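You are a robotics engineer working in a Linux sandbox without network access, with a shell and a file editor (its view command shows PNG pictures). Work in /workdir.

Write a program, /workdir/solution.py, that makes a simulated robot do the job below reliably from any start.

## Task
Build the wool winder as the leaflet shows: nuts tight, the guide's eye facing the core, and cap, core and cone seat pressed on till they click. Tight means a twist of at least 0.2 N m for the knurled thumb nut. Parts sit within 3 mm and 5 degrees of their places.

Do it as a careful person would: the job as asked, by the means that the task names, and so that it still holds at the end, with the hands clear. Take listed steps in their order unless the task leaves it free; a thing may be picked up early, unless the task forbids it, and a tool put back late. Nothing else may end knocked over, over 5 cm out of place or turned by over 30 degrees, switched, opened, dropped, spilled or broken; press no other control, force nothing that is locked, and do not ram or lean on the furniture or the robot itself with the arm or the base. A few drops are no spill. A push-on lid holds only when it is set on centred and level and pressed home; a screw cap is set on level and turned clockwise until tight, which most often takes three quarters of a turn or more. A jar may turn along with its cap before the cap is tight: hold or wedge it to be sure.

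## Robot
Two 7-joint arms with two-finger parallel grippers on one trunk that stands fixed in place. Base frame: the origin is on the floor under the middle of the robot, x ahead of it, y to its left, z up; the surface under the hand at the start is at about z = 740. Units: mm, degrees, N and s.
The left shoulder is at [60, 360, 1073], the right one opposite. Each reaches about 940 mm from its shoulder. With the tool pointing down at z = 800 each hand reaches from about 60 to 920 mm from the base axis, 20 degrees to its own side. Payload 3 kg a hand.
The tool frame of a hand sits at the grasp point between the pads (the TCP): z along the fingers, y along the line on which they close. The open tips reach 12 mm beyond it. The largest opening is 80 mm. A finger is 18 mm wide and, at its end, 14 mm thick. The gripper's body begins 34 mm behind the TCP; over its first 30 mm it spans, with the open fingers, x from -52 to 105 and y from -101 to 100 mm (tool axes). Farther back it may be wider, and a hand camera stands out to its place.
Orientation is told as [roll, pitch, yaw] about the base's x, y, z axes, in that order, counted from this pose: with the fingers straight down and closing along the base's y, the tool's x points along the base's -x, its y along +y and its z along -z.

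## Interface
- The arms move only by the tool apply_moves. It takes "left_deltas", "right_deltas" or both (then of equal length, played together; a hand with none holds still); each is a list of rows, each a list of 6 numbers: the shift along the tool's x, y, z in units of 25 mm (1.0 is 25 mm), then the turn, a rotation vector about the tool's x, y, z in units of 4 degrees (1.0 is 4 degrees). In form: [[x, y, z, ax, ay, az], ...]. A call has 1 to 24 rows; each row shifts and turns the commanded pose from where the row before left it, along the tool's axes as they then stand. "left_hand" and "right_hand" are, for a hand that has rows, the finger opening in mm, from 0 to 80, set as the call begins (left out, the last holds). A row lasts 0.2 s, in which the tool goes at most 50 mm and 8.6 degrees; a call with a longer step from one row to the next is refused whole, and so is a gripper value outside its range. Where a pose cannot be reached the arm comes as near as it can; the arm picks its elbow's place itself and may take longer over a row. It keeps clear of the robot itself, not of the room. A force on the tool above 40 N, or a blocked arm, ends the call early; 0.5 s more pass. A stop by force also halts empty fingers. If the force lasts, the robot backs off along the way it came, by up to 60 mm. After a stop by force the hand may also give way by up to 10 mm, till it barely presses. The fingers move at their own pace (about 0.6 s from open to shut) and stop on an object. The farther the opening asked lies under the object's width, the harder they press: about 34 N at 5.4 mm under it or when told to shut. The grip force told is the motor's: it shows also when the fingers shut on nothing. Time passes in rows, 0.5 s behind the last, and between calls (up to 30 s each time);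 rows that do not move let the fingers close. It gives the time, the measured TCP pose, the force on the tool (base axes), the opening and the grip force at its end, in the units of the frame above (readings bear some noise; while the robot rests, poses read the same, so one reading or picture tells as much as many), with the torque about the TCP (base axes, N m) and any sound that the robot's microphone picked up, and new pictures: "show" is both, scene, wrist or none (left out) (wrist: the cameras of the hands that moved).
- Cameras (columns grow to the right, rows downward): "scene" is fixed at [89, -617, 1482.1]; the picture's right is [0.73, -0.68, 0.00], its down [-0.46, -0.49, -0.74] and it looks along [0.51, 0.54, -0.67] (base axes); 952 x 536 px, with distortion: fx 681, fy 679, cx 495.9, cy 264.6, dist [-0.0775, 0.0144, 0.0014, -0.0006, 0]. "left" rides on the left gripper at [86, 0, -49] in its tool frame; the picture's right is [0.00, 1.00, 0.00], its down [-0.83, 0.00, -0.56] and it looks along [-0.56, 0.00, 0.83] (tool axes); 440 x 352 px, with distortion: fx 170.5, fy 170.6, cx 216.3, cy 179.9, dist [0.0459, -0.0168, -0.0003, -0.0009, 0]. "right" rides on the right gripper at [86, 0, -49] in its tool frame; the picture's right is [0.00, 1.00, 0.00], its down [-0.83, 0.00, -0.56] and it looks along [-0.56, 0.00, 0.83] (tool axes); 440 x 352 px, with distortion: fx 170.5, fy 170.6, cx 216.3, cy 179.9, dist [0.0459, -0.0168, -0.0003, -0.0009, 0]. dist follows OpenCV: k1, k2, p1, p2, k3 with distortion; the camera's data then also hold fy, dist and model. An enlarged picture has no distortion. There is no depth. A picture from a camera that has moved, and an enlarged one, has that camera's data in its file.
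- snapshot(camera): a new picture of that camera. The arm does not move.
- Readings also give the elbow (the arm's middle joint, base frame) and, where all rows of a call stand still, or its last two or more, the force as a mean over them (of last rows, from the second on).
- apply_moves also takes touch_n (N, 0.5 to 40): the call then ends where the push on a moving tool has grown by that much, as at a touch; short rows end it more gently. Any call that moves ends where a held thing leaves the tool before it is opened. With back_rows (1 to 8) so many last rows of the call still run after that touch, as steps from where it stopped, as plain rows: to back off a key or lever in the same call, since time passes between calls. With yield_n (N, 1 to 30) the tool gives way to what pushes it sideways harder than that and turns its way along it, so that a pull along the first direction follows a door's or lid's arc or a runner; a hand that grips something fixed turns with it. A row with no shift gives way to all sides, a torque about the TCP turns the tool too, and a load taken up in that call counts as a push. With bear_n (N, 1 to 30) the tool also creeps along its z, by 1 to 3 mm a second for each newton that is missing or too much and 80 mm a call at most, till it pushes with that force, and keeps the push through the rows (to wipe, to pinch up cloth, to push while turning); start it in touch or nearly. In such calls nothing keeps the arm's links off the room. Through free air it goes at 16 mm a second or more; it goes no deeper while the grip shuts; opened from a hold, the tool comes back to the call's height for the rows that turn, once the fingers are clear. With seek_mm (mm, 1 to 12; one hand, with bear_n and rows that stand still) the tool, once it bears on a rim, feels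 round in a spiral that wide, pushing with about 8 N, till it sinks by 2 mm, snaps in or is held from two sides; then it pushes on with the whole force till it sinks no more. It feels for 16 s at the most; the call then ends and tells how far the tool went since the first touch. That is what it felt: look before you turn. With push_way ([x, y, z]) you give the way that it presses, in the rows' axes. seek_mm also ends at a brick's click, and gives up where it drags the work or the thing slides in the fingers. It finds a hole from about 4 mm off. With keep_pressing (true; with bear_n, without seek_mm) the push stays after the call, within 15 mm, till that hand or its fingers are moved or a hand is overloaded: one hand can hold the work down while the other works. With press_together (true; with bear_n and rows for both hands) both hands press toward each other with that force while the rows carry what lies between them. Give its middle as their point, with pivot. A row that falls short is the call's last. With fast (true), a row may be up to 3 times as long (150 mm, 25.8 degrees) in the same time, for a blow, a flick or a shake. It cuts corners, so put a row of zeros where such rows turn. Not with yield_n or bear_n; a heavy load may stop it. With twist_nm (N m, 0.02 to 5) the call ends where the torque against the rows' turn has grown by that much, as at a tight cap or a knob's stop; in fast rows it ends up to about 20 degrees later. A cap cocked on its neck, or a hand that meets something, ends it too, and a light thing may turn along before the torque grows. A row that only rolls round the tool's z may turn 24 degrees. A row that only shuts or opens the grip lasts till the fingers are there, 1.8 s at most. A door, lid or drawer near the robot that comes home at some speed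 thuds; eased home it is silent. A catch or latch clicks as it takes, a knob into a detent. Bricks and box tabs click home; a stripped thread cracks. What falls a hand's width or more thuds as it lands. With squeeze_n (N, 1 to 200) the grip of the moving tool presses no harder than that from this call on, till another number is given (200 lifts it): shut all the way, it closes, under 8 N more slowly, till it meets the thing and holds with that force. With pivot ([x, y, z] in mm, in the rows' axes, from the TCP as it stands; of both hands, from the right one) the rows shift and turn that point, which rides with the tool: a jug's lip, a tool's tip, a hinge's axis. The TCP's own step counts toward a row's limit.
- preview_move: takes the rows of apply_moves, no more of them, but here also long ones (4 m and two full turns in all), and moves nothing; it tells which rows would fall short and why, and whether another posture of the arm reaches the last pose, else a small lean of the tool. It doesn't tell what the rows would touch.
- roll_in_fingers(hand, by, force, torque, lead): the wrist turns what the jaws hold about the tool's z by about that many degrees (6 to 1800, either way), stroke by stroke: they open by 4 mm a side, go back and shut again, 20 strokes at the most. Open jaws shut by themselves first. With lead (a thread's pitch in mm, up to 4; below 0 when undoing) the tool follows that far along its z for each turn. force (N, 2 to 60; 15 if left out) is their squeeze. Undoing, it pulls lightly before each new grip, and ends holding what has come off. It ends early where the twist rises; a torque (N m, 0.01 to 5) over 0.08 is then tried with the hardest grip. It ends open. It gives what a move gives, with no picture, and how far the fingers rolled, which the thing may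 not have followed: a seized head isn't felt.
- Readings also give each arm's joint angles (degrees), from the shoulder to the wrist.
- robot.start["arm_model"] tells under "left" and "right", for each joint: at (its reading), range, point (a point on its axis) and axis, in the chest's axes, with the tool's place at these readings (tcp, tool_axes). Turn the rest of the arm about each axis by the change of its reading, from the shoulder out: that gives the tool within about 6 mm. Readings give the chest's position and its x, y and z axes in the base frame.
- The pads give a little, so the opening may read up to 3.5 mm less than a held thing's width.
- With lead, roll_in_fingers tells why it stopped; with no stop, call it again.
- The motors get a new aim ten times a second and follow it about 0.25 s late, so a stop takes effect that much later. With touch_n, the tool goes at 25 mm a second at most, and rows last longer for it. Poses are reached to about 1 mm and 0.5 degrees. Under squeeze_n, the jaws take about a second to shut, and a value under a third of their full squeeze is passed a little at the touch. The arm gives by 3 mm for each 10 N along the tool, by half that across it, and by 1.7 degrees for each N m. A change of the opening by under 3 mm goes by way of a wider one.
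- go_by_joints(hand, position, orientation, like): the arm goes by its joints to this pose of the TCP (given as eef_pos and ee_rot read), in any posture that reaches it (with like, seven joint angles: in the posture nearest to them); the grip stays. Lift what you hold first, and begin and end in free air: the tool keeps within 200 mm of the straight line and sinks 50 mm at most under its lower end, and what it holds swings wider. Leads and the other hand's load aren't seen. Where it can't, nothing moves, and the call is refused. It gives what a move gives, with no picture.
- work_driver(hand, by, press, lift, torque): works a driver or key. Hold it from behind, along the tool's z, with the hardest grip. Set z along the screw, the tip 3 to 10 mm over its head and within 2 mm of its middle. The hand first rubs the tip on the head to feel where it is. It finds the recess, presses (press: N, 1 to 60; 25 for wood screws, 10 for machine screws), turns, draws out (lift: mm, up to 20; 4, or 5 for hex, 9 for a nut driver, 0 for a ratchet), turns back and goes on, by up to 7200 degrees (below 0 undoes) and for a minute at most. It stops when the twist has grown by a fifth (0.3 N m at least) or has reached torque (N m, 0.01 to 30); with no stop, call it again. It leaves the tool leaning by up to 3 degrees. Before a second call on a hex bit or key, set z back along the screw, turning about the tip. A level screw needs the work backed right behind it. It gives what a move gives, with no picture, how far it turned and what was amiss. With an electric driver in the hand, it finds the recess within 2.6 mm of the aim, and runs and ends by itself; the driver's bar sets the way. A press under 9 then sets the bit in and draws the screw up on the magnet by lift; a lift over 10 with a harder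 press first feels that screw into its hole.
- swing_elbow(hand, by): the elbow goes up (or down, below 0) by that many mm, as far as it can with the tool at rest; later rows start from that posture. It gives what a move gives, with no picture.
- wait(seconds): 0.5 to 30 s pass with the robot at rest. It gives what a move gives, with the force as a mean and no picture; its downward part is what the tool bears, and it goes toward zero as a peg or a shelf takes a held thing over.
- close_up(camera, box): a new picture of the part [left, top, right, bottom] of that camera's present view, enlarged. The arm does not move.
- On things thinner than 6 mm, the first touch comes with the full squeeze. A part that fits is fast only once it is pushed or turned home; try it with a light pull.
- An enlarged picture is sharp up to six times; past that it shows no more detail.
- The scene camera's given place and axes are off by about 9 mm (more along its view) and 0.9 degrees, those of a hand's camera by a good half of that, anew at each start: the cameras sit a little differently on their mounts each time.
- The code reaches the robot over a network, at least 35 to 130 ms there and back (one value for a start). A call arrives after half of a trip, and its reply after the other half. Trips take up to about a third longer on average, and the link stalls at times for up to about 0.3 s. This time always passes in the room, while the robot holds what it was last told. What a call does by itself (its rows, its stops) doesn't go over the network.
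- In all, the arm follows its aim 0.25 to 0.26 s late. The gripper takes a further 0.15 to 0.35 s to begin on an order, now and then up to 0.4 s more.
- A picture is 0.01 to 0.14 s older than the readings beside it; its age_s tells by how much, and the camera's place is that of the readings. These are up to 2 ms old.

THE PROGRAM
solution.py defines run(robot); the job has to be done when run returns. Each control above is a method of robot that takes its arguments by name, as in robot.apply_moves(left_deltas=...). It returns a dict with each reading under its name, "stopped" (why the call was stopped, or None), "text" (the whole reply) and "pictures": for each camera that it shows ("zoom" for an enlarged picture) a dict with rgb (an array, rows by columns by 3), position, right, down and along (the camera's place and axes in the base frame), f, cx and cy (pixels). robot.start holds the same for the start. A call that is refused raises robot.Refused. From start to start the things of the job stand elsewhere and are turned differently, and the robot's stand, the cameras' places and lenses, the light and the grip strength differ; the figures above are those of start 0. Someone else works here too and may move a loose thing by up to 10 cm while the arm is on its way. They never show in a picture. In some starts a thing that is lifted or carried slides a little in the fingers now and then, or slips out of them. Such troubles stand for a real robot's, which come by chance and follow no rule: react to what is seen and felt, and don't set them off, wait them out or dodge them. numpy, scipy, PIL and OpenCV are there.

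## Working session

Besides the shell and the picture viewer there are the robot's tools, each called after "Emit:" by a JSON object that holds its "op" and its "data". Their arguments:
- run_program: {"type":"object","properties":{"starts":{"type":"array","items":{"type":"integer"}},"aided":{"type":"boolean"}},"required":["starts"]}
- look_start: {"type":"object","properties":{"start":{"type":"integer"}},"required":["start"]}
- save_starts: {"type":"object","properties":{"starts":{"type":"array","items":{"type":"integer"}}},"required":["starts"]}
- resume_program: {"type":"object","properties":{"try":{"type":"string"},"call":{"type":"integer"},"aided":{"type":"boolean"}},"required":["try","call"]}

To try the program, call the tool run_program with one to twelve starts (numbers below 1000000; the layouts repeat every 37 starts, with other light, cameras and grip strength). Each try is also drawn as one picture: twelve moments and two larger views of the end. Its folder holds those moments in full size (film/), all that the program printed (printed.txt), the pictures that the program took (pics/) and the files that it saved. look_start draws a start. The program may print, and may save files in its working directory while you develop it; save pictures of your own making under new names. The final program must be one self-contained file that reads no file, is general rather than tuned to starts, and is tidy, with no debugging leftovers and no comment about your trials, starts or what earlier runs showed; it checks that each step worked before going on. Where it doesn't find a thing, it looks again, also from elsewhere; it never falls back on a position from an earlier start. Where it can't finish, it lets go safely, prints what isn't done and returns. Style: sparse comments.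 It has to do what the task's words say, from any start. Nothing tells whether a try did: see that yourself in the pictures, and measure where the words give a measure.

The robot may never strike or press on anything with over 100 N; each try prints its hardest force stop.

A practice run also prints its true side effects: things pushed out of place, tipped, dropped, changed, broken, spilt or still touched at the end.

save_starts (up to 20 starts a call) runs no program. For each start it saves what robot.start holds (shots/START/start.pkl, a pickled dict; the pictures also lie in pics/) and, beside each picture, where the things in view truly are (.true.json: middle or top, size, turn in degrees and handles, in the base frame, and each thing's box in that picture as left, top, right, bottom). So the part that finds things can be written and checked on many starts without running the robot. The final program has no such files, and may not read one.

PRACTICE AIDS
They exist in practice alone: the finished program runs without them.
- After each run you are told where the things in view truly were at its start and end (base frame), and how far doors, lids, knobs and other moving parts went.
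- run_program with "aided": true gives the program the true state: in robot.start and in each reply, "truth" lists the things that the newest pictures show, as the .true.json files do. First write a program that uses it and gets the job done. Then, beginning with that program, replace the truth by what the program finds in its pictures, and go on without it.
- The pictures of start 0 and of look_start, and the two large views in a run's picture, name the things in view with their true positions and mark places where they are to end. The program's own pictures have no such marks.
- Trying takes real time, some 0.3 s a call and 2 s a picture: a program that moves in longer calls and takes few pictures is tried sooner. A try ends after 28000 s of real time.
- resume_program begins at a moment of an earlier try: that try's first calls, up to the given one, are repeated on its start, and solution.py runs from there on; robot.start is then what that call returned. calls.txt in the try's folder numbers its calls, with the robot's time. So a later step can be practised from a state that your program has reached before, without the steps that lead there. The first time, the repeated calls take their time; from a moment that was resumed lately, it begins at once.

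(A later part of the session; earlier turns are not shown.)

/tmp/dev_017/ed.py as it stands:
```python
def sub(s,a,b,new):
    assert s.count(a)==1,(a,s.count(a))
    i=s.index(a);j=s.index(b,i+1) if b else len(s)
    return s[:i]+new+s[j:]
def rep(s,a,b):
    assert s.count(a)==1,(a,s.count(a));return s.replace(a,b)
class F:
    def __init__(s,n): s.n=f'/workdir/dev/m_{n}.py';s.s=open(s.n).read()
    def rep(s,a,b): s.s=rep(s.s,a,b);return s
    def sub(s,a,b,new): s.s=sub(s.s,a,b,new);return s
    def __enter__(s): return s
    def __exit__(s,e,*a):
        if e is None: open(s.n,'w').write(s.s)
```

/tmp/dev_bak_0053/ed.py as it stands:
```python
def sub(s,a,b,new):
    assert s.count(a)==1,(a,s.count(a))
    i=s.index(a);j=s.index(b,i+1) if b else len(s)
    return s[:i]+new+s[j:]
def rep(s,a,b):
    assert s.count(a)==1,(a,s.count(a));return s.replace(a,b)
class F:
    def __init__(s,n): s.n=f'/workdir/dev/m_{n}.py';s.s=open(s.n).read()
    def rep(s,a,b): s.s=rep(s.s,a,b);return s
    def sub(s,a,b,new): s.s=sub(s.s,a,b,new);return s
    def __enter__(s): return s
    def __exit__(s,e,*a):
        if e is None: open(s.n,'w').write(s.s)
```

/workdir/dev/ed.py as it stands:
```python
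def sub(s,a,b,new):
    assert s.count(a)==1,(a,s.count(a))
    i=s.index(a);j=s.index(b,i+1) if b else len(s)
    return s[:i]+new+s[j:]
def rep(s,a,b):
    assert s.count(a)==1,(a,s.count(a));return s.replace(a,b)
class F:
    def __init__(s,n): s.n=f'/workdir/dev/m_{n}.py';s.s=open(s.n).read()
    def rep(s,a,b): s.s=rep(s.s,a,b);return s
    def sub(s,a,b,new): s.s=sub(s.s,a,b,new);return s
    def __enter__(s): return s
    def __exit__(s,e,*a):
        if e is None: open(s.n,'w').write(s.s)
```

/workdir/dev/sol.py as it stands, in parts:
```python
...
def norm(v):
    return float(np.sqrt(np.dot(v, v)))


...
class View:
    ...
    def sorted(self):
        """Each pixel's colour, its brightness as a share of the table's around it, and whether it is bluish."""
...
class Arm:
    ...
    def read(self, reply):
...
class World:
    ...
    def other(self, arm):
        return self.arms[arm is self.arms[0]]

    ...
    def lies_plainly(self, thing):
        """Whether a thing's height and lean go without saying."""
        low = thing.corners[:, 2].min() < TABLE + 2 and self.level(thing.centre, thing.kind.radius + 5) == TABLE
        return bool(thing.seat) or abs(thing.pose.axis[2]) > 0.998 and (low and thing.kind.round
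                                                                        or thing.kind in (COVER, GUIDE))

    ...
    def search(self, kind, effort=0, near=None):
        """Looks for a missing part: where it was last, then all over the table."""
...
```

```bash
cd /workdir/dev; ls /workdir/runs | tail -14; grep -nE "examine|TROUBLE|study|search" /workdir/runs/029_start25/notes.txt | cut -c1-200 | tail -50; grep -n "def alikes" -A6 m_models.py; grep -n "Kind(" m_models.py | cut -c1-220
```

```text
028_start126
028_start128
029_start152
029_start154
029_start157
029_start159
029_start161
029_start20
029_start21
029_start22
029_start23
029_start24
029_start25
029_start26
20:[64 94s] examine orange gear ((orange gear 0.75)) [ 0.43 -0.58 -0.04]
29:[78 114s] examine spacer ((spacer 0.73) (axle cap 0.19) (tension spring 0.21)) [ 0.54 -0.06 -0.07]
37:[92 132s] examine spacer ((spacer 0.8) (axle cap 0.49) (tension spring 0.23)) [-0.23  0.2  -0.1 ]
45:[105 151s] examine gear cover ((gear cover 0.93)) [-0.22  0.13  0.07]
58:[119 177s] examine thumb nut ((thumb nut 0.82) (tension disc 0.63)) [ 0.79  1.09 -0.06]
77:[185 298s] examine thumb nut ((thumb nut 0.86) (tension disc 0.5)) [-0.25  0.26 -0.04]
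97:[251 423s] examine crank ((crank 0.72)) [-0.02  0.59  0.26]
106:[265 443s] examine platter ((platter 0.56)) [ 1.05 -0.4   0.13]
118:[287 478s] examine axle cap ((spacer 0.19) (axle cap 0.63) (tension spring 0.24)) [ 0.78  0.35 -0.03]
129:[305 504s] examine core ((core 0.71)) [0.4  0.58 0.02]
138:[318 521s] examine tension disc ((thumb nut 0.44) (tension disc 0.95)) [-0.62 -0.63  0.15]
146:[334 546s] examine yarn guide ((yarn guide 0.66)) [-0.05  5.3  -0.01]
151:[351 569s] examine tension disc ((thumb nut 0.98) (tension disc 0.98)) [ 0.19  0.45 -0.08]
154:[356 585s] examine tension disc ((thumb nut 0.8) (tension disc 0.45)) [0.38 0.56 0.07]
156:[356 585s] search tension disc 0
157:[356 585s] search tension disc 1
158:[375 604s] examine tension disc ((thumb nut 0.98) (tension disc 0.96)) [ 0.8   0.45 -0.06]
160:[377 607s] examine tension disc ((thumb nut 0.62) (tension disc 0.51)) [ 0.71 -0.76 -0.04]
162:[377 607s] search tension disc 0
163:[377 607s] search tension disc 1
164:[397 630s] examine tension disc ((thumb nut 0.99) (tension disc 0.95)) [ 0.52 -0.2  -0.06]
166:[399 634s] examine tension disc ((thumb nut 0.62) (tension disc 0.5)) [ 0.62 -0.43 -0.04]
168:[399 634s] search tension disc 0
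169:[399 634s] search tension disc 1
170:[419 657s] examine tension disc ((thumb nut 0.99) (tension disc 0.92)) [ 0.32 -0.01 -0.05]
172:[421 661s] examine tension disc ((thumb nut 0.62) (tension disc 0.51)) [ 0.26 -0.63 -0.05]
174:[421 661s] search tension disc 0
175:[421 661s] search tension disc 1
176:[441 683s] examine tension disc ((thumb nut 0.98) (tension disc 0.91)) [ 0.14 -0.09 -0.07]
178:[443 687s] examine tension disc ((thumb nut 0.61) (tension disc 0.5)) [-0.02 -1.05 -0.05]
180:[443 687s] search tension disc 0
181:[443 687s] search tension disc 1
182:[463 711s] examine tension disc ((thumb nut 0.99) (tension disc 0.92)) [ 0.71 -0.15 -0.06]
184:[465 714s] examine tension disc ((thumb nut 0.61) (tension disc 0.53)) [ 0.36 -1.39 -0.05]
186:[465 714s] search tension disc 0
187:[465 714s] search tension disc 1
188:[485 736s] examine tension disc ((thumb nut 0.99) (tension disc 0.92)) [ 0.23  0.28 -0.05]
190:[487 739s] examine tension disc ((thumb nut 0.62) (tension disc 0.49)) [-0.06 -0.85 -0.04]
192:[487 739s] search tension disc 0
193:[487 739s] search tension disc 1
194:[506 764s] study ((thumb nut 0.71) (tension disc 0.53)) [ 738.61 -108.1   748.52] [-0.   -0.01  1.  ]
195:[510 771s] examine tension disc ((thumb nut 0.98) (tension disc 0.91)) [ 0.06 -0.3  -0.06]
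197:[512 779s] search tension disc 0
198:[512 779s] search tension disc 1
199:[531 797s] examine tension disc ((thumb nut 0.98) (tension disc 0.91)) [ 0.1   0.14 -0.07]
201:[535 809s] examine tension disc ((thumb nut 0.82) (tension disc 0.46)) [0.43 0.02 0.06]
203:[535 809s] search tension disc 0
204:[535 809s] search tension disc 1
205:[554 829s] examine tension disc ((thumb nut 0.99) (tension disc 0.91)) [ 0.19 -0.3  -0.06]
207:[556 832s] examine tension disc ((thumb nut 0.63) (tension disc 0.49)) [-0.   -1.03 -0.05]
170:def alikes(kind):
171-    return next((group for group in ((NUT, DISC), (SPACER, CAP, SPRING)) if kind in group), (kind,))
172-
173-
174-class Seat:
175-    """A part's place on the base: its height there, and the height at which it first meets the work."""
176-
129:WHITE_GEAR = Kind('white gear', gear(36, 37.85, 11, True), 'plain', [Hold(11, 32, 22), Hold(0, 10, 75.5)], period=60,
131:YELLOW_GEAR = Kind('yellow gear', gear(24, 25.8, 9, False), 'yellow', [Hold(11, 22, 18), Hold(0, 10, 51)],
133:ORANGE_GEAR = Kind('orange gear', gear(12, 13.8, 11, True), 'red wood', [Hold(11, 32, 22), Hold(0, 10, 27)], period=60)
134:SPACER = Kind('spacer', tube(8, 25, 3.45), 'plain', [Hold(0, 25, 16)], 2, tone=BLACK, flips=True)
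135:COVER = Kind('gear cover', cover_shape(), 'plain', [Hold(0, 6, 52.2, (u, 0), (0, 180)) for u in (48, 36, 60, 24, 76)],
137:NUT = Kind('thumb nut', Shape().cone(7.6, 0, 7.6, 5.2, n=3).ring(7.6, 0).ring(3.1, 0, n=24).drum(13.35, 5.2, 16.2)
139:CRANK = Kind('crank', crank_shape(), 'red + plain', [Hold(0, 24, 29), Hold(32, 56, 20, (44.3, 0))], period=360)
140:PLATTER = Kind('platter', Shape().drum(14.25, 0, 12.5).drum(26.9, 12.5, 20.85).drum(11.45, 20.85, 38.6)
143:CAP = Kind('axle cap', Shape().drum(8.95, 0, 13).cone(8.95, 13, 5, 16, n=3).ring(5, 16, n=24).ring(8.95, 8.8)
145:CORE = Kind('core', Shape().drum(26, 0, 7.9).drum(16.9, 7.9, 20.1).cone(16.9, 20.1, 14.45, 80.4, n=20)
148:DISC = Kind('tension disc', Shape().solid(polygon(6, 12), 0, 9.05).drum(14, 1.2, 7.85).ring(3.55, 9.1, n=24),
150:SPRING = Kind('tension spring', spring_shape(), 'plain', [Hold(0, 17.6, 13)], tone=GREY, flips=True,
152:CONE = Kind('cone seat', Shape().drum(25, 0, 15.2).cone(25, 15.2, 23, 26.4, n=5).cone(23, 26.4, 14.45, 35.75, n=5)
154:GUIDE = Kind('yarn guide', guide_shape(), 'green + plain',
157:SOCKET_RIM = Kind('socket', Shape().outline(polygon(9.75, 6, phase=30), 0, 14).solid(polygon(14, 6), 1, 2), period=60)
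159:BASE = Kind('base', fittings_shape().outline(BASE_OUTLINE, PLATE - 0.8, 60).solid(BASE_OUTLINE, 0, PLATE - 0.6),
161:RACK = Kind('rack', rack_shape(), 'wood', period=360, step=5)
162:STAND = Kind('stand', stand_shape(), 'wood', period=360, step=5)
163:LEAFLET = Kind('leaflet', leaflet_shape(), 'plain blue teal green red yellow wood', period=360, step=5)
164:WALL = Kind('wall', Shape().solid(rectangle(-950, 950, 200, 215), 699, 700), step=5)
```

```bash
cd /workdir/dev; cat m_models.py
```

```text
# ---------------------------------------------------------------- the winder's parts

TABLE = 740.0
PLATE = 12.0
STUD_1, AXLE_A, AXLE_B, AXLE_C, STUD_2 = (-55, 0), (0, 0), (60.7, 0), (97.3, 0), (151.2, 0)
PEG, TENSION_STUD, SOCKET = (231.6, 0), (186.3, -65.3), (97.3, -70.3)
BASE_OUTLINE = rectangle(-84.1, 265.8, -94.8, 44.3)
COVER_OUTLINE = rectangle(-70.3, 166.4, -26.1, 26.1)
LABEL = rectangle(-58.9, 45.6, -84.5, -62.1)

# where the fingers can close: a line from z0 to z1, the width there and the ways to close
Hold = namedtuple('Hold', 'z0 z1 width at turns', defaults=((0, 0), tuple(range(0, 360, 15))))


class Kind:
    def __init__(self, name, shape, colours='', holds=(), count=1, period=0, tone=(0, 9), flips=False,
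                 clarity=1.0, step=3.5, patch=None):
        self.name, self.shape, self.holds, self.count = name, shape, holds, count
        self.colours, self.trim = (names.split() for names in colours.partition('+')[::2])
        self.period, self.tone, self.flips, self.clarity = period, tone, flips, clarity
        self.round, self.patch = period < 180, patch or shape
        self.corners, self.cloud = shape.corners, shape.cloud(step)
        self.middle = (self.corners.min(0) + self.corners.max(0)) / 2
        self.radius = np.linalg.norm(self.corners - self.middle, axis=1).max()
        self.height = self.corners[:, 2].max()
        sides = np.sort(np.ptp(self.corners, axis=0))
        self.areas = 0.6 * sides[0] * sides[1], sides[1] * sides[2]

    def resting(self, R, level=TABLE):
        return Pose([0, 0, level - (self.corners @ R[2]).min()], R)

    def mass(self):
        weights = [ConvexHull(piece).volume for piece in self.shape.pieces]
        return np.average([piece.mean(0) for piece in self.shape.pieces], 0, weights)

    def rests(self):
        """The ways in which it can lie on a flat surface, the usual one first."""
        hull, mass = ConvexHull(self.corners), self.mass
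        ups = []
        for face, corners in zip(hull.equations, self.corners[hull.simplices]):
            foot = mass - face[:3] * (face[:3] @ mass + face[3])
            share = np.linalg.lstsq(np.r_[corners.T, [[1, 1, 1]]], np.r_[foot, 1], rcond=None)[0]
            up = np.array([np.hypot(*face[:2]), 0, -face[2]]) if self.round else -face[:3]
            if share.min() > -0.12 and all(angle_between(up, other) > 9 for other in ups):
                ups.append(up)
        return [swing(up, UP) for up in sorted(ups, key=lambda up: -up[2]) if not (self.flips and up[2] < -0.5)]


def tube(radius, height, bore):
    return Shape().drum(radius, 0, height).ring(bore, height, n=24)


def gear(teeth, tip, hub, hexagon):
    shape = Shape().solid(polygon(tip - 2, 24), 0, 10)
    shape.underside = Shape().ring(4.05, 0, n=24)
    for k, (face, z) in itertools.product(range(teeth), ((shape, 10), (shape.underside, 0))):
        Q = rot_z(360 * k / teeth)
        for side in (1, -1):
            face.line(Q @ [tip - 3.2, side * 1.58, z], Q @ [tip - 0.3, side * 0.83, z], 2)
        face.line(Q @ [tip, -0.83, z], Q @ [tip, 0.83, z], 1)
    if hexagon:
        return shape.drum(hub, 10, 32).prism(polygon(9.35, 6, phase=30), 32, 44).ring(4.05, 44, n=24)
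    return shape.drum(hub, 10, 22).ring(4.05, 22, n=24)


def spring_shape():
    shape = tube(6.55, 17.6, 4.7)
    for k in range(5):
        shape.ring(6.55, 1.6 + 3.2 * k, n=18)
    return shape


def cover_shape():
    shape = Shape().prism(COVER_OUTLINE, 0, 6, 30)
    for at, r in ((STUD_1, 3.47), (AXLE_A, 11.57), (AXLE_B, 4.44), (AXLE_C, 11.57), (STUD_2, 3.47)):
        shape.ring(r, 6, at, 24)
    return shape


def crank_shape():
    knob = (44.3, 0)
    shape = tube(14.42, 23.9, 4.3).prism(rectangle(12, 51.6, -7.5, 7.5), 17.5, 23.2, 12)
    shape.cone(5.6, 23.2, 10, 32, knob, 3).cone(10, 32, 10, 56.1, knob)
    return shape.cone(10, 56.1, 8, 57.5, knob, 2).ring(8, 57.5, knob, 24)


def guide_shape():
    shape = Shape().prism(rectangle(-7.45, 7.45, -7.45, 7.45), 18.7, 47.3, 12).cone(2.4, 47.3, 2.4, 90, n=24)
    return shape.prism(rectangle(-4.9, 4.9, -4.9, 4.9), 0, 18.7, 10).hoop(10.85, 5.4, 103.5)


def fittings_shape():
    shape = Shape().outline(LABEL, PLATE - 0.3, 20).solid(LABEL, PLATE - 1, PLATE - 0.6)
    for at, r, top in ((STUD_1, 3, 59.1), (AXLE_A, 4, 79.7), (AXLE_B, 4, 45.6), (AXLE_C, 4, 55.6),
                       (STUD_2, 3, 59.1), (PEG, 5, 25.2), (TENSION_STUD, 3, 75.1)):
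        shape.cone(r, PLATE, r, top - 0.4, at, 12).ring(r - 1.15, top, at, 14)
    for at in (AXLE_A, AXLE_B, AXLE_C):
        shape.ring(6.85, 13.6, at, 20).solid(polygon(6.85, 10, at), PLATE, 13.4)
    shape.drum(10.9, PLATE, 23.7, TENSION_STUD).prism(rectangle(-11, 11, -11, 11) + SOCKET, PLATE, 29.6)
    shape.outline(rectangle(-5.35, 5.35, -5.35, 5.35) + SOCKET, 29.6)
    for x in (-96, 278):
        shape.solid(rectangle(x - 12, x + 12, -39, -11), 0, 8).solid(polygon(5.5, 8, (x, -25)), 8, 12)
    return shape


def rack_shape():
    shape = Shape().prism(rectangle(-30.1, 30.1, -20.3, 147), 0, 7, 20).prism(rectangle(-11, 11, -11, 11), 7, 25)
    shape.drum(2.4, 7, 20, (0, 39), 12).drum(3.65, 7, 28, (0, 80.5), 12)
    return shape.prism(rectangle(-14, 14, 121, 130.5), 7, 24)


def stand_shape():
    shape = Shape().solid(rectangle(-28, 132, -5, 5), 0, 14)
    return shape.solid(rectangle(-34.5, -21.5, -35, 35), 0, 14).solid(rectangle(125.5, 138.5, -35, 35), 0, 14)


def leaflet_shape():
    shape = Shape()
    shape.pieces.append(np.r_[at_height(rectangle(-212, 212, -2, 200), 0),
                              at_height(rectangle(-212, 212, 130, 200), 275)])
    return shape


BLACK, GREY, WHITE = (0, 0.62), (0.35, 1.6), (0.7, 9)
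WHITE_GEAR = Kind('white gear', gear(36, 37.85, 11, True), 'plain', [Hold(11, 32, 22), Hold(0, 10, 75.5)], period=60,
                  tone=WHITE)
YELLOW_GEAR = Kind('yellow gear', gear(24, 25.8, 9, False), 'yellow', [Hold(11, 22, 18), Hold(0, 10, 51)],
                   period=15)
ORANGE_GEAR = Kind('orange gear', gear(12, 13.8, 11, True), 'red wood', [Hold(11, 32, 22), Hold(0, 10, 27)], period=60)
SPACER = Kind('spacer', tube(8, 25, 3.45), 'plain', [Hold(0, 25, 16)], 2, tone=BLACK, flips=True)
COVER = Kind('gear cover', cover_shape(), 'plain', [Hold(0, 6, 52.2, (u, 0), (0, 180)) for u in (48, 36, 60, 24, 76)],
             period=360, tone=WHITE, flips=True, step=5)
NUT = Kind('thumb nut', Shape().cone(7.6, 0, 7.6, 5.2, n=3).ring(7.6, 0).ring(3.1, 0, n=24).drum(13.35, 5.2, 16.2)
           .ring(3.3, 16.2, n=24), 'plain', [Hold(5.2, 16.2, 26.5)], 3, tone=GREY)
CRANK = Kind('crank', crank_shape(), 'red + plain', [Hold(0, 24, 29), Hold(32, 56, 20, (44.3, 0))], period=360)
PLATTER = Kind('platter', Shape().drum(14.25, 0, 12.5).drum(26.9, 12.5, 20.85).drum(11.45, 20.85, 38.6)
               .cone(11.45, 38.6, 9.25, 41.3, n=2).ring(9.25, 41.3), 'plain',
               [Hold(22, 38.6, 23), Hold(0, 12, 28.5), Hold(12.5, 20.85, 54)], tone=BLACK)
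CAP = Kind('axle cap', Shape().drum(8.95, 0, 13).cone(8.95, 13, 5, 16, n=3).ring(5, 16, n=24).ring(8.95, 8.8)
           .ring(4, 0, n=24), 'plain', [Hold(0, 13, 18)], tone=BLACK)
CORE = Kind('core', Shape().drum(26, 0, 7.9).drum(16.9, 7.9, 20.1).cone(16.9, 20.1, 14.45, 80.4, n=20)
            .ring(14.45, 80.4).cone(14.45, 80.4, 12, 82, n=1), 'teal',
            [Hold(55, 80, 30), Hold(9, 40, 33.5), Hold(0, 7.9, 52)])
DISC = Kind('tension disc', Shape().solid(polygon(6, 12), 0, 9.05).drum(14, 1.2, 7.85).ring(3.55, 9.1, n=24),
            'plain', [Hold(1.2, 7.85, 28)], 2, tone=WHITE, flips=True)
SPRING = Kind('tension spring', spring_shape(), 'plain', [Hold(0, 17.6, 13)], tone=GREY, flips=True,
              clarity=0.7)
CONE = Kind('cone seat', Shape().drum(25, 0, 15.2).cone(25, 15.2, 23, 26.4, n=5).cone(23, 26.4, 14.45, 35.75, n=5)
            .ring(14.45, 35.75), 'plain', [Hold(0, 18, 50)], tone=GREY, clarity=0.8)
GUIDE = Kind('yarn guide', guide_shape(), 'green + plain',
             [Hold(91, 116, 5.4, (0, 0), (0, 180)), Hold(19, 47, 15, (0, 0), (0, 90, 180, 270))], period=180,
             patch=Shape().solid(rectangle(-7.45, 7.45, -7.45, 7.45), 18.7, 47.3))
SOCKET_RIM = Kind('socket', Shape().outline(polygon(9.75, 6, phase=30), 0, 14).solid(polygon(14, 6), 1, 2), period=60)
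FITTINGS = fittings_shape()
BASE = Kind('base', fittings_shape().outline(BASE_OUTLINE, PLATE - 0.8, 60).solid(BASE_OUTLINE, 0, PLATE - 0.6),
            'blue', period=360, step=4)
RACK = Kind('rack', rack_shape(), 'wood', period=360, step=5)
STAND = Kind('stand', stand_shape(), 'wood', period=360, step=5)
LEAFLET = Kind('leaflet', leaflet_shape(), 'plain blue teal green red yellow wood', period=360, step=5)
WALL = Kind('wall', Shape().solid(rectangle(-950, 950, 200, 215), 699, 700), step=5)
PARTS = (WHITE_GEAR, YELLOW_GEAR, ORANGE_GEAR, SPACER, COVER, NUT, CRANK, PLATTER, CAP, CORE, DISC, SPRING, CONE,
         GUIDE)
ROUND_PLAIN = (SPACER, NUT, PLATTER, CAP, DISC, SPRING, CONE)


def alikes(kind):
    return next((group for group in ((NUT, DISC), (SPACER, CAP, SPRING)) if kind in group), (kind,))


class Seat:
    """A part's place on the base: its height there, and the height at which it first meets the work."""

    def __init__(self, kind, at, height, entry, finish=None, drop=0.0):
        self.kind, self.at, self.height, self.entry, self.finish, self.drop = kind, at, height, entry, finish, drop
        self.thing, self.done = None, False

    def covers(self, other):
        under_cover = other.at[1] == 0 and other.at != PEG
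        return self.height > other.height and (self.at == other.at or other.height <= 37 <= self.height
                                               and under_cover and self.at[1] == 0)


def leaflet_steps():
    return [Seat(WHITE_GEAR, AXLE_A, 14, 79.7), Seat(YELLOW_GEAR, AXLE_B, 14, 45.6),
            Seat(ORANGE_GEAR, AXLE_C, 14, 55.6),
            Seat(SPACER, STUD_1, 12, 59.1), Seat(SPACER, STUD_2, 12, 59.1), Seat(COVER, AXLE_A, 37, 79.7),
            Seat(NUT, STUD_1, 43, 59.1, 'screw'), Seat(NUT, STUD_2, 43, 59.1, 'screw'),
            Seat(CRANK, AXLE_A, 46, 79.7), Seat(PLATTER, AXLE_C, 46, 58),
            Seat(CAP, AXLE_A, 70.5, 79.7, 'press'), Seat(CORE, AXLE_C, 67, 87.3, 'press'),
            Seat(DISC, TENSION_STUD, 24, 75.1, drop=6.5), Seat(DISC, TENSION_STUD, 33, 75.1),
            Seat(SPRING, TENSION_STUD, 42, 75.1), Seat(NUT, TENSION_STUD, 59.6, 75.1, 'screw'),
            Seat(CONE, PEG, 12, 25.2, 'press'), Seat(GUIDE, SOCKET, 12, 29.6)]


# the gear whose turn decides how a part must be turned, and the part's step: a tooth or a side of the hexagon
KEYED = {YELLOW_GEAR: (WHITE_GEAR, 15), ORANGE_GEAR: (YELLOW_GEAR, 30), CRANK: (WHITE_GEAR, 60),
         PLATTER: (ORANGE_GEAR, 60)}
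TOOTH = {WHITE_GEAR: 10, YELLOW_GEAR: 15, ORANGE_GEAR: 30}
```

```bash
cd /workdir/dev; export OMP_NUM_THREADS=1 OPENBLAS_NUM_THREADS=1; mkdir -p bak029; cp m_*.py bak029/; python - <<'E'
from ed import F
with F('world') as f:
    f.rep("""        if fit < 0.38 * kind.clarity or norm((pose.p - thing.pose.p)[:2]) > 5 and kind.round:
            return False
""","""        rivals = [other for value, _, other in fits if value / other.clarity > fit / kind.clarity - 0.14]
        if fit < 0.38 * kind.clarity or len(rivals) > 1 or norm((pose.p - thing.pose.p)[:2]) > 5 and kind.round:
            return False
""")
    f.rep("""                    clear = not tumbled or self.lies_plainly(thing) and thing.scores[thing.kind] > 0.9
""","""                    clear = not tumbled or self.lies_plainly(thing) and thing.scores[thing.kind] > 0.9 and effort != 1
""")
E
for r in 029_start20 029_start23 029_start26; do echo == $r; grep -nE "TROUBLE" /workdir/runs/$r/notes.txt | cut -c1-220; done
```

```text
== 029_start20
6:[42 65s] TROUBLE Slipped('the white gear left the fingers') ((left [657.4  67.8 859.6] None) (right [ 432.4 -481.5 1029.6] None))
125:[303 561s] TROUBLE Trouble('the crank did not go on') ((left [ 429.7  479.6 1028.3] None) (right [622.7 101.9 854. ] None))
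133:[322 593s] TROUBLE Slipped('the crank left the fingers') ((left [546.4  65.8 812.6] stopped in row 12 (left hand): the held thing left the tool; the commanded pose is now the measured one) (right [ 425.7 -483.1 1028.
158:[373 691s] TROUBLE Trouble('the crank did not go on') ((left [ 427.1  479.4 1030.8] None) (right [622.2  98.5 851.8] None))
251:[524 926s] TROUBLE Trouble('the thumb nut did not go on') ((left [ 430.9  481.  1028.7] None) (right [559.  -82.8 840.7] None))
== 029_start23
65:[140 222s] TROUBLE Trouble('the thumb nut could not be taken') ((left [ 430.2  479.1 1029.8] None) (right [425.2  15.3 816.5] None))
121:[301 532s] TROUBLE Trouble('the crank did not go on') ((left [ 430.7  479.9 1029.2] None) (right [623.4  50.7 848. ] None))
138:[412 577s] TROUBLE Trouble('the hands cannot meet') ((left [ 409.1 -283.4  773.4] None) (right [ 427.8 -479.7 1027.9] None))
== 029_start26
12:[51 99s] TROUBLE Trouble('the white gear did not go on') ((left [672.6 150.9 860.8] None) (right [ 431.7 -479.6 1031.5] None))
74:[144 263s] TROUBLE Trouble('the gear cover did not go on') ((left [672.3 102.8 841. ] None) (right [ 431.7 -479.6 1031.5] None))
95:[175 325s] TROUBLE Slipped('the thumb nut left the fingers') ((left [443.7 218.5 779.1] stopped in row 20 (left hand): the held thing left the tool; the commanded pose is now the measured one) (right [ 431.7 -479.6 10
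186:[404 755s] TROUBLE Trouble('the tension disc could not be taken') ((left [674.3  54.9 927.9] None) (right [ 428.1 -478.4 1029.8] None))
224:[467 867s] TROUBLE Slipped('the thumb nut left the fingers') ((left [725.2 116.2 857.1] stopped in row 8 (left hand): the held thing left the tool; the commanded pose is now the measured one) (right [ 425.9 -479.5 10
```

```bash
cd /workdir/dev; sed -n 112,160p /workdir/runs/029_start20/notes.txt | cut -c1-230; echo; sed -n 238,252p /workdir/runs/029_start20/notes.txt | cut -c1-230
```

```text
[286 517s]   load (0.64 0.58) [ 0.19 -0.05 -0.65] [-0.12  0.92 -0.34]
[286 517s]   base shift True [ 0.05 -0.25 -0.  ]
[286 517s]   verify white gear 0.43 [ 0.66 -0.43  0.1 ] turn 0.11
[290 522s]   lowered 21.25 force [-0.3 -1.3  0.7] off [0.23 0.33]
[291 525s]   sought 12.72 force [-1.2  0.6  1. ] off [ 0.16 -0.7 ] clock: 525.0
[292 526s]   lowered 12.72 force [-0.9 -0.1  0.1] off [ 0.16 -0.6 ]
[293 532s]   sought 12.74 force [-0.3 -0.4  1.1] off [-0.1  -0.54] clock: 532.0
[295 534s]   lowered 12.81 force [ 0.   0.2 -0.7] off [-0.02 -0.13]
[296 540s]   sought 12.75 force [1.5 1.2 0.2] off [-0.35 -0.55] clock: 540.0
[298 542s]   lowered 12.9 force [ 0.5 -0.6  0.6] off [-0.42 -0.42]
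[299 548s]   sought 12.91 force [0.6 3.2 0.4] off [-0.15 -0.92] clock: 547.7
[301 550s]   lowered 13.0 force [-0.1 -0.4  0.3] off [ 0.13 -0.16]
[302 560s]   sought 12.99 force [-0.8 -1.3  1.5] off [-0.17 -0.01] clock: 559.8
[303 561s] TROUBLE Trouble('the crank did not go on') ((left [ 429.7  479.6 1028.3] None) (right [622.7 101.9 854. ] None))
[305 564s]   load (0.6 0.54) [ 0.08 -0.03  0.12] [-0.04  0.11 -0.09]
[309 568s] set down crank [419.22 121.14 765.67]
[311 570s] == fit crank
[316 580s] study ((crank 0.73)) [419.72 121.46 764.04] [-0.39 -0.01  0.92]
[318 586s] examine crank ((crank 0.65)) [-0.22 -0.14 -0.26]
[318 586s] grasp left crank tcp in part [-0.  0. 22.] lean 6.52 roll (360.37 34.97) q7 15.3
[321 590s]   shut 28.4 error [0.05 0.95 0.06] force [ 0.  -0.1  0.6]
[322 593s] TROUBLE Slipped('the crank left the fingers') ((left [546.4  65.8 812.6] stopped in row 12 (left hand): the held thing left the tool; the commanded pose is now the measured one) (right [ 425.7 -483.1 1028.7] None))
[322 593s] search crank 0
[329 604s] study ((crank 0.74)) [482.7  142.37 752.61] [-0.14  0.99  0.03]
[329 604s] == fit crank
[334 614s] examine crank ((crank 0.77)) [-0.14 -0.07  0.22]
[336 614s] grasp left crank tcp in part [41.71  9.66 57.  ] lean 48.4 roll (348.84 70.6) q7 28.3
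[339 619s]   shut 18.9 error [-0.72  1.24 -2.09] force [-0.3 -0.5  0. ]
[341 624s]   load (0.76 0.69) [ 0.32 -0.51 -1.25] [ 0.11  0.33 -0.33]
[344 626s] set down crank [420.87  39.64 765.13]
[347 634s] == fit crank
[352 646s] study ((crank 0.66)) [421.43  39.2  763.65] [0.19 0.34 0.92]
[354 649s] examine crank ((crank 0.69)) [ 0.45 -0.08  0.16]
[354 649s] grasp right crank tcp in part [ 0.  0. 19.] lean 15.42 roll (494.62 -26.21) q7 -35.3
[357 654s]   shut 27.4 error [-1.41  0.41  1.2 ] force [0.2 0.5 0.2]
[359 657s]   load (0.67 0.6) [-0.66 -0.28  0.48] [0.01 0.52 0.77]
[359 657s]   base shift True [-0.75 -1.5  -0.  ]
[359 657s]   verify white gear 0.49 [ 1.16 -1.01  0.11] turn -0.09
[362 661s]   lowered 12.05 force [-0.4  0.4 -0.3] off [0.37 1.18]
[363 666s]   sought 12.02 force [-1.7 -0.4  2.3] off [0.68 1.54] clock: 666.0
[365 668s]   lowered 12.09 force [0.  0.6 0. ] off [0.31 1.1 ]
[366 675s]   sought 12.24 force [ 0.6  0.6 -0.7] off [0.16 1.14] clock: 675.0
[368 677s]   lowered 11.99 force [-0.1  0.9 -0.2] off [0.19 0.99]
[369 682s]   sought 11.84 force [-1.1 -0.7  1.2] off [0.55 1.26] clock: 681.5
[371 684s]   lowered 12.05 force [-1.6  2.3 -0.4] off [-0.01  0.79]
[372 690s]   sought 12.16 force [ 0.4  1.7 -0.4] off [-0.06  0.83] clock: 690.0
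[373 691s] TROUBLE Trouble('the crank did not go on') ((left [ 427.1  479.4 1030.8] None) (right [622.2  98.5 851.8] None))
[375 695s]   load (0.67 0.61) [ 0.34 -0.24 -0.51] [-0.   -0.27  0.83]
[379 698s] set down crank [419.98 119.84 764.14]

[508 904s]   lowered 0.06 force [ 0.5  0.  -0.5] off [ 0.48 -0.47]
[511 906s]   verify tension spring 0.85 [-0.39 -1.13  0.29] turn -0.0
[511 906s] == fit thumb nut
[513 908s] examine thumb nut ((thumb nut 0.7) (tension disc 0.42)) [ 0.58  0.54 -0.03]
[513 908s] grasp right thumb nut tcp in part [ 0.   0.  15.2] lean 0.0 roll (358.39 -37.47) q7 -28.5
[516 913s]   shut 26.0 error [ 0.38  2.31 -0.22] force [ 0.2 -1.  -0.5]
[518 916s]   load (0.65 0.58) [-0.33 -0.4  -0.69] [-0.02  0.7   0.  ]
[518 916s]   base shift True [0.2  0.33 0.  ]
[518 916s]   verify tension disc 0.83 [-0.49 -0.46  0.26] turn 0.0
[518 916s]   verify tension disc 0.79 [-0.56 -0.31  0.72] turn -0.0
[518 916s]   verify tension spring 0.73 [ 0.25 -0.84  0.19] turn -0.0
[522 920s]   lowered 7.02 force [-0.6  0.3 -1.2] off [-0.31  0.24]
[523 925s]   sought 7.01 force [-1.  -0.3  0.2] off [-0.28  0.28] clock: 925.4
[524 926s] TROUBLE Trouble('the thumb nut did not go on') ((left [ 430.9  481.  1028.7] None) (right [559.  -82.8 840.7] None))
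[526 929s]   load (0.65 0.59) [-0.12  0.37  0.47] [ 0.06  0.49 -0.  ]
```

```bash
cd /workdir/dev; sed -n 108,150p /workdir/runs/029_start23/notes.txt | cut -c1-230; echo; sed -n 1,14p /workdir/runs/029_start26/notes.txt | cut -c1-230;  sed -n 62,76p /workdir/runs/029_start26/notes.txt | cut -c1-230
```

```text
[281 491s] grasp right crank tcp in part [ 0. -0. 19.] lean 15.38 roll (382.61 -73.13) q7 -44.3
[284 495s]   shut 27.8 error [ 0.93 -1.13 -0.52] force [0.3 0.8 0.6]
[286 500s]   load (0.73 0.67) [-0.36 -0.09 -0.9 ] [ 0.1   0.67 -1.15]
[286 500s]   base shift True [-0.11 -0.97 -0.  ]
[286 500s]   verify white gear 0.57 [ 1.74 -0.42  0.14] turn 0.19
[290 505s]   lowered 13.34 force [-0.2  1.1 -0.3] off [0.08 0.58]
[291 509s]   sought 13.29 force [1.2 1.7 0.5] off [-0.35  0.03] clock: 508.9
[293 511s]   lowered 13.14 force [-0.3 -0.7  1.1] off [-0.16  0.32]
[294 517s]   sought 13.11 force [1.4 0.8 1.6] off [-0.36  0.12] clock: 517.2
[296 520s]   lowered 13.35 force [-1.6 -1.   0.1] off [0.06 0.44]
[297 523s]   sought 13.46 force [ 0.8  0.5 -0.1] off [-0.23  0.14] clock: 523.3
[299 526s]   lowered 13.31 force [-0.2 -0.7  0.9] off [0.19 0.45]
[300 531s]   sought 13.22 force [-0.4 -0.5 -0.5] off [-0.03  0.85] clock: 530.6
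[301 532s] TROUBLE Trouble('the crank did not go on') ((left [ 430.7  479.9 1029.2] None) (right [623.4  50.7 848. ] None))
[303 535s]   load (0.7 0.62) [0.53 0.3  0.4 ] [-0.06  0.09 -0.45]
[306 538s] set down crank [460.37 200.15 764.48]
[308 540s] == fit crank
[313 549s] study ((crank 0.7)) [460.27 198.72 763.8 ] [-0.35  0.18  0.92]
[315 554s] examine crank ((crank 0.58)) [-0.69 -0.35 -0.41]
[315 554s] grasp left crank tcp in part [-0.  0. 22.] lean 6.38 roll (359.65 -8.67) q7 -7.4
[318 558s]   shut 28.7 error [-0.11  0.11 -0.45] force [-0.2 -0.6  0.7]
[320 561s]   load (0.65 0.6) [ 0.77 -0.27 -0.  ] [ 0.18 -0.5  -0.07]
[320 561s]   base shift True [-0.01  0.45 -0.  ]
[320 561s]   verify white gear 0.68 [0.52 0.85 0.09] turn -0.19
[324 567s]   lowered 0.2 force [ 0.2 -0.1  0.9] off [-0.19 -0.46]
[327 570s]   verify crank 0.58 [-0.47 -0.38  0.79] turn 1.45
[327 570s] == fit platter
[329 573s] examine platter ((platter 0.74)) [-1.18  0.11  0.04]
[329 573s] grasp left platter tcp in part [ 0.  0. 35.] lean 0.0 roll (649.9 -43.61) q7 -34.9
[332 577s]   shut 21.7 error [-1.16 -1.2  -1.64] force [-0.9  0.5  0.4]
[412 577s] TROUBLE Trouble('the hands cannot meet') ((left [ 409.1 -283.4  773.4] None) (right [ 427.8 -479.7 1027.9] None))
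[414 584s]   load (0.7 0.63) [ 0.13 -0.79 -0.14] [-0.25  0.11 -0.  ]
[417 587s] set down platter [ 399.22 -240.59  761.13]
[419 589s] == fit platter
[421 590s] examine platter ((platter 0.73)) [0.24 0.15 0.08]
[421 590s] grasp left platter tcp in part [ 0.  0. 35.] lean 0.0 roll (608.59 -44.48) q7 -34.2
[424 595s]   shut 22.1 error [ 1.74 -0.56 -0.18] force [-0.3 -0.4  1. ]
[490 595s] meeting [ 500.   -100.    888.17] [ 0.02 -0.99 -0.14] [-0.38 -0.13  0.92] [ 500.14 -226.77  887.16] [ 0.02  0.99 -0.14] [ 0.13 -0.14 -0.98] 1
[495 612s] socket 0.5 0.82 0.29 [ 0.89 -1.64 -0.84]
[499 624s]   load (0.59 0.52) [-0.17 -0.59  0.24] [-0.08  0.51  0.  ]
[499 624s]   base shift True [-0.26  0.7  -0.  ]
[499 624s]   verify orange gear 0.72 [0.22 0.27 0.  ] turn 2.15
[502 627s]   lowered 0.2 force [-0.1  0.1 -0.1] off [-0.66 -0.29]

[35 49s] study ((crank 0.76)) [ 742.54 -153.57  763.22] [-0.28  0.28  0.92]
[35 49s] == fit white gear
[38 58s] examine white gear ((white gear 0.79)) [-0.4  -0.43  0.15]
[38 58s] grasp left white gear tcp in part [ 0.  0. 33.] lean 0.0 roll (554.15 -23.61) q7 -13.2
[41 62s]   shut 21.4 error [-0.63 -1.92 -3.27] force [ 1.  -1.5  0.1]
[43 67s]   load (0.63 0.56) [ 0.52  0.2  -0.66] [0.19 0.41 0.05]
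[43 67s]   base shift True [-0.52  0.01  0.  ]
[47 74s]   lowered 5.55 force [-1.8 -1.5 -0.5] off [0.15 0.12]
[48 91s]   sought 2.95 force [ 4.2 -2.4  3.6] off [-0.07  0.1 ] clock: 90.8
[49 92s]   lowered 2.95 force [ 2.7 -2.8  1.3] off [-0.07  0.03]
[50 97s]   sought 2.95 force [-0.4  0.2  1.2] off [0.25 0.03] clock: 96.7
[51 99s] TROUBLE Trouble('the white gear did not go on') ((left [672.6 150.9 860.8] None) (right [ 431.7 -479.6 1031.5] None))
[53 102s]   load (0.72 0.66) [-0.14 -0.13 -0.19] [-0.05  0.32 -0.03]
[56 105s] set down white gear [439.9  221.19 762.72]
[131 238s] == fit gear cover
[133 242s] examine gear cover ((gear cover 0.93)) [-1.   -1.17  0.04]
[133 242s] grasp left gear cover tcp in part [48.  0. 10.] lean 0.0 roll (667.07 -89.28) q7 -79.6
[136 246s]   shut 51.5 error [-1.97 -1.31 -1.19] force [ 0.  -0.4 -0.1]
[138 250s]   load (0.31 0.56) [5.75 0.02 1.35] [-0.01 -0.66 -0.08]
[138 250s]   base shift True [-0.11 -0.05  0.  ]
[138 250s]   verify white gear 0.76 [ 0.71 -0.04  0.  ] turn 0.24
[138 250s]   verify yellow gear 0.46 [-0.14 -0.02 -0.15] turn 0.0
[138 250s]   verify orange gear 0.52 [ 0.09 -0.19  0.28] turn 1.27
[138 250s]   verify spacer 0.76 [0.15 0.17 0.01] turn -0.0
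[142 255s]   lowered 25.33 force [-0.3 -0.9 -0.4] off [0.24 1.52]
[143 261s]   sought 3.47 force [-1.5 -0.9 -0.3] off [0.17 6.4 ] clock: 261.2
[144 263s] TROUBLE Trouble('the gear cover did not go on') ((left [672.3 102.8 841. ] None) (right [ 431.7 -479.6 1031.5] None))
[146 266s]   load (0.64 0.54) [ 0.08 -0.11 -0.18] [-0.01 -0.69 -0.11]
[150 270s] set down gear cover [808.07 350.26 760.53]
```

```bash
cd /workdir/runs; python - <<'E'
import glob,re
for f in sorted(glob.glob('02[4-9]_*/notes.txt')):
    L=open(f).read().split('\n')
    for i,l in enumerate(L):
        if re.search(r'grasp \w+ crank',l):
            seq=[]
            for m in L[i+1:i+30]:
                if '== fit' in m or 'grasp' in m: break
                if 'lowered' in m or 'sought' in m: seq.append(m.split()[2][0]+m.split()[3])
                if 'TROUBLE' in m: seq.append('FAIL')
                if 'verify white' in m: seq.append('w'+m.split()[5]+'/'+m.split()[-1])
                if 'verify crank' in m: seq.append('c'+m.split()[-1])
            if any(s[0]=='l' for s in seq):
                g=re.search(r'grasp (\w+) crank tcp in part \[(.*?)\] lean (\S+)',l)
                print(f.split('/')[0],g.group(1)[0],' '.join(g.group(2).split()),g.group(3),' '.join(seq))
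E
```

```text
024_start37 r 0. 0. 19. 15.36 w0.45/-10.02 l12.41 s12.14 l0.31 c8.42
024_start39 r -0. 0. 22. 1.19 w0.36/-9.06 l39.87 s36.97 FAIL
024_start39 l 0. -0. 19. 15.48 w0.57/8.31 l13.04 s0.76 c1.23
024_start41 r 0. 0. 19. 15.1 w0.55/0.31 l11.72 s0.12 c0.49
024_start42 l -0. -0. 22. 8.49 w0.66/0.01 l22.37 s0.82 c0.81
024_start45 l 0. 0. 19. 15.22 w0.57/-0.32 l0.81 c0.25
024_start76 r -0. 0. 22. 2.22 w0.45/-30.16 l20.94 s12.24 l12.24 s12.32 l12.03 s11.94 l11.81 s11.78 l11.59 s11.64 l11.94 FAIL
025_start46 r 0. 0. 19. 15.48 w0.47/1.99 l12.5 s12.39 l12.61 s12.78 l12.54 s0.4 c-9.52
025_start47 l -0. 0. 22. 6.75 w0.62/-0.14 l11.57 s10.2 l11.24 s11.18 l11.21 s6.01 l-1.05 c-3.13
025_start48 r -0. 0. 22. 7.3 w0.5/0.27 l21.63 s12.1 l0.2 c-2.44
025_start54 r -0. -0. 22. 8.88 w0.69/-0.28 l5.31 s4.05 l5.18 s3.55 l3.53 s3.3 l0.52 c4.19 c8.23 c-8.65 c-3.77
025_start55 r 0. -0. 19. 15.94 w0.54/0.65 l21.04 s11.22 l11.32 s-0.64 c0.35
025_start56 l -0. 0. 22. 5.91 w0.62/-0.25 l12.71 s11.85 l2.24 s0.69 c9.96
026_start46 r 0. 0. 19. 16.06 w0.54/2.19 l22.16 s0.39 c-0.33
026_start47 r 0. 0. 19. 16.27 w0.59/0.64 l20.87 s0.87 c-0.09
026_start48 r -0. 0. 22. 7.23 w0.47/0.24 l20.35 s0.33 c0.34
026_start54 r -0. -0. 22. 9.04 w0.53/-0.24 l21.72 s0.37 c-0.98
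026_start55 r -3.46 -2. 22. 22.08 w0.6/0.79 l1.02 c0.33
026_start56 r 0. -0. 19. 15.66 w0.31/-4.26 l19.6 s12.17 l12.17 s11.81 l12.3 s11.8 l11.94 s11.59 l11.39 s11.35 FAIL
026_start56 r 0. -0. 19. 14.7 w0.33/-4.22 l12.03 s11.93 l11.89 s12.01 l11.96 s12.15 l11.99 s11.93 FAIL
026_start56 l -0. 0. 22. 7.98 w0.55/1.3 l11.8 s11.79 l11.83 s11.71 l11.84 s12.04 l11.67 s11.88 FAIL
026_start56 r 0. -0. 19. 15.83 w0.29/1.86 l11.6 s11.86 l11.44 s11.45 l11.69 s11.74 l11.54 s11.58 FAIL
026_start56 l -0. 0. 22. 7.5 w0.55/-0.1 l12.11 s12.08 l12.0 s12.17 l12.0 s11.84 l11.94 s12.03 FAIL
026_start56 r 0. -0. 19. 15.81 w0.3/4.86 l21.04 s11.57 l11.57 s11.72 l11.69 s11.63 l11.74 s11.77 l11.59 s11.62 FAIL
027_start48 r -0. 0. 22. 7.46 w0.45/0.24 l0.45 c1.93
027_start56 r -0. 0. 22. 7.11 w0.47/-0.11 l22.21 s12.04 l0.94 c-0.63
027_start74 r 0. 0. 19. 15.94 w0.52/0.1 l11.99 s0.6 c0.73
027_start77 l 0. 0. 19. 10.66 w0.6/0.06 l0.06 c-0.82
027_start79 l -0. -0. 22. 8.93 w0.49/-2.1 l20.27 s0.18 c-0.47
027_start81 r 0. 0. 19. 15.08 w0.54/-0.18 l0.66 c-0.03
027_start87 r 0. -0. 19. 15.45 w0.55/0.0 l1.56 c-4.01
027_start90 l -0. -0. 22. 16.71 w0.47/-0.13 l21.57 s11.35 l10.85 s10.76 l4.03 s-1.37 FAIL FAIL
027_start90 l -0. 0. 22. 6.92 w0.65/-1.28 l21.54 s11.91 l12.01 s11.97 l12.48 s12.28 l12.18 s12.01 l11.68 s11.98 FAIL
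027_start90 r 0. -0. 19. 15.28 w0.4/1.46 l20.14 s11.9 l11.97 s12.02 l-0.39 c10.67
027_start92 r -0. 0. 22. 8.82 w0.56/0.39 l-0.0 c0.33
028_start111 r 0. 0. 19. 14.9 w0.47/0.38 l13.61 s1.51 c-1.63
028_start112 r 0. 0. 19. 15.52 w0.55/0.19 l0.61 c0.18
028_start113 r 0. -0. 22. 7.43 w0.66/0.21 l21.41 s13.52 l13.52 s1.66 c-1.93
028_start114 l -0. -0. 22. 9.92 w0.59/-0.12 l21.61 s0.11 c1.03
028_start118 r 0. 0. 19. 15.17 w0.62/0.03 l0.54 c0.32
028_start119 l 0. 0. 19. 14.54 w0.54/-0.21 l0.96 c0.62
028_start121 r 0. 0. 22. 16.53 w0.55/0.07 l20.69 s0.76 c-0.02
028_start123 l -0. 0. 19. 12.32 w0.65/-0.09 l12.78 s0.42 c0.45
028_start125 r 0. 0. 19. 15.5 w0.51/-0.03 l12.27 s0.07 c-0.8
028_start126 r 0. 0. 22. 16.96 w0.51/0.29 l0.51 c1.92
028_start128 r -0. -0. 22. 9.25 w0.65/-0.07 l20.77 s0.62 c-1.74
029_start152 r 0. 0. 19. 15.53 w0.48/0.42 l-0.48 c-0.52
029_start154 r 0. 0. 19. 15.33 w0.62/0.08 l0.3 c0.22
029_start157 r 0. 0. 19. 15.29 w0.57/0.03 l0.26 c0.34
029_start159 r -0. 0. 22. 7.18 w0.53/-0.05 l0.82 c0.13
029_start161 r 0. 0. 19. 15.71 w0.45/0.14 l12.52 s12.74 l0.44 c9.08
029_start20 r -0. -0. 22. 9.39 w0.43/0.11 l21.25 s12.72 l12.72 s12.74 l12.81 s12.75 l12.9 s12.91 l13.0 s12.99 FAIL
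029_start20 r 0. 0. 19. 15.42 w0.49/-0.09 l12.05 s12.02 l12.09 s12.24 l11.99 s11.84 l12.05 s12.16 FAIL
029_start20 l -0. 0. 22. 6.44 w0.64/1.02 l12.61 s12.88 l12.71 s12.78 l12.55 s12.55 l12.61 s12.51 l0.85 c-1.52 c4.13
029_start21 l -0. 0. 22. 7.21 w0.68/0.04 l13.45 s13.41 l13.38 s13.45 l13.04 s1.15 c-6.66
029_start22 r 0. -0. 19. 15.32 w0.57/0.11 l0.28 c0.51
029_start23 r 0. -0. 19. 15.38 w0.57/0.19 l13.34 s13.29 l13.14 s13.11 l13.35 s13.46 l13.31 s13.22 FAIL
029_start23 l -0. 0. 22. 6.38 w0.68/-0.19 l0.2 c1.45
029_start24 r 0. 0. 19. 15.11 w0.56/1.08 l20.07 s0.56 c-0.75
029_start25 r -0. -0. 19. 12.48 w0.59/0.03 l-0.01 c1.52
029_start26 r -0. 0. 22. 6.67 w0.41/0.8 l11.63 s0.62 c-1.74
```

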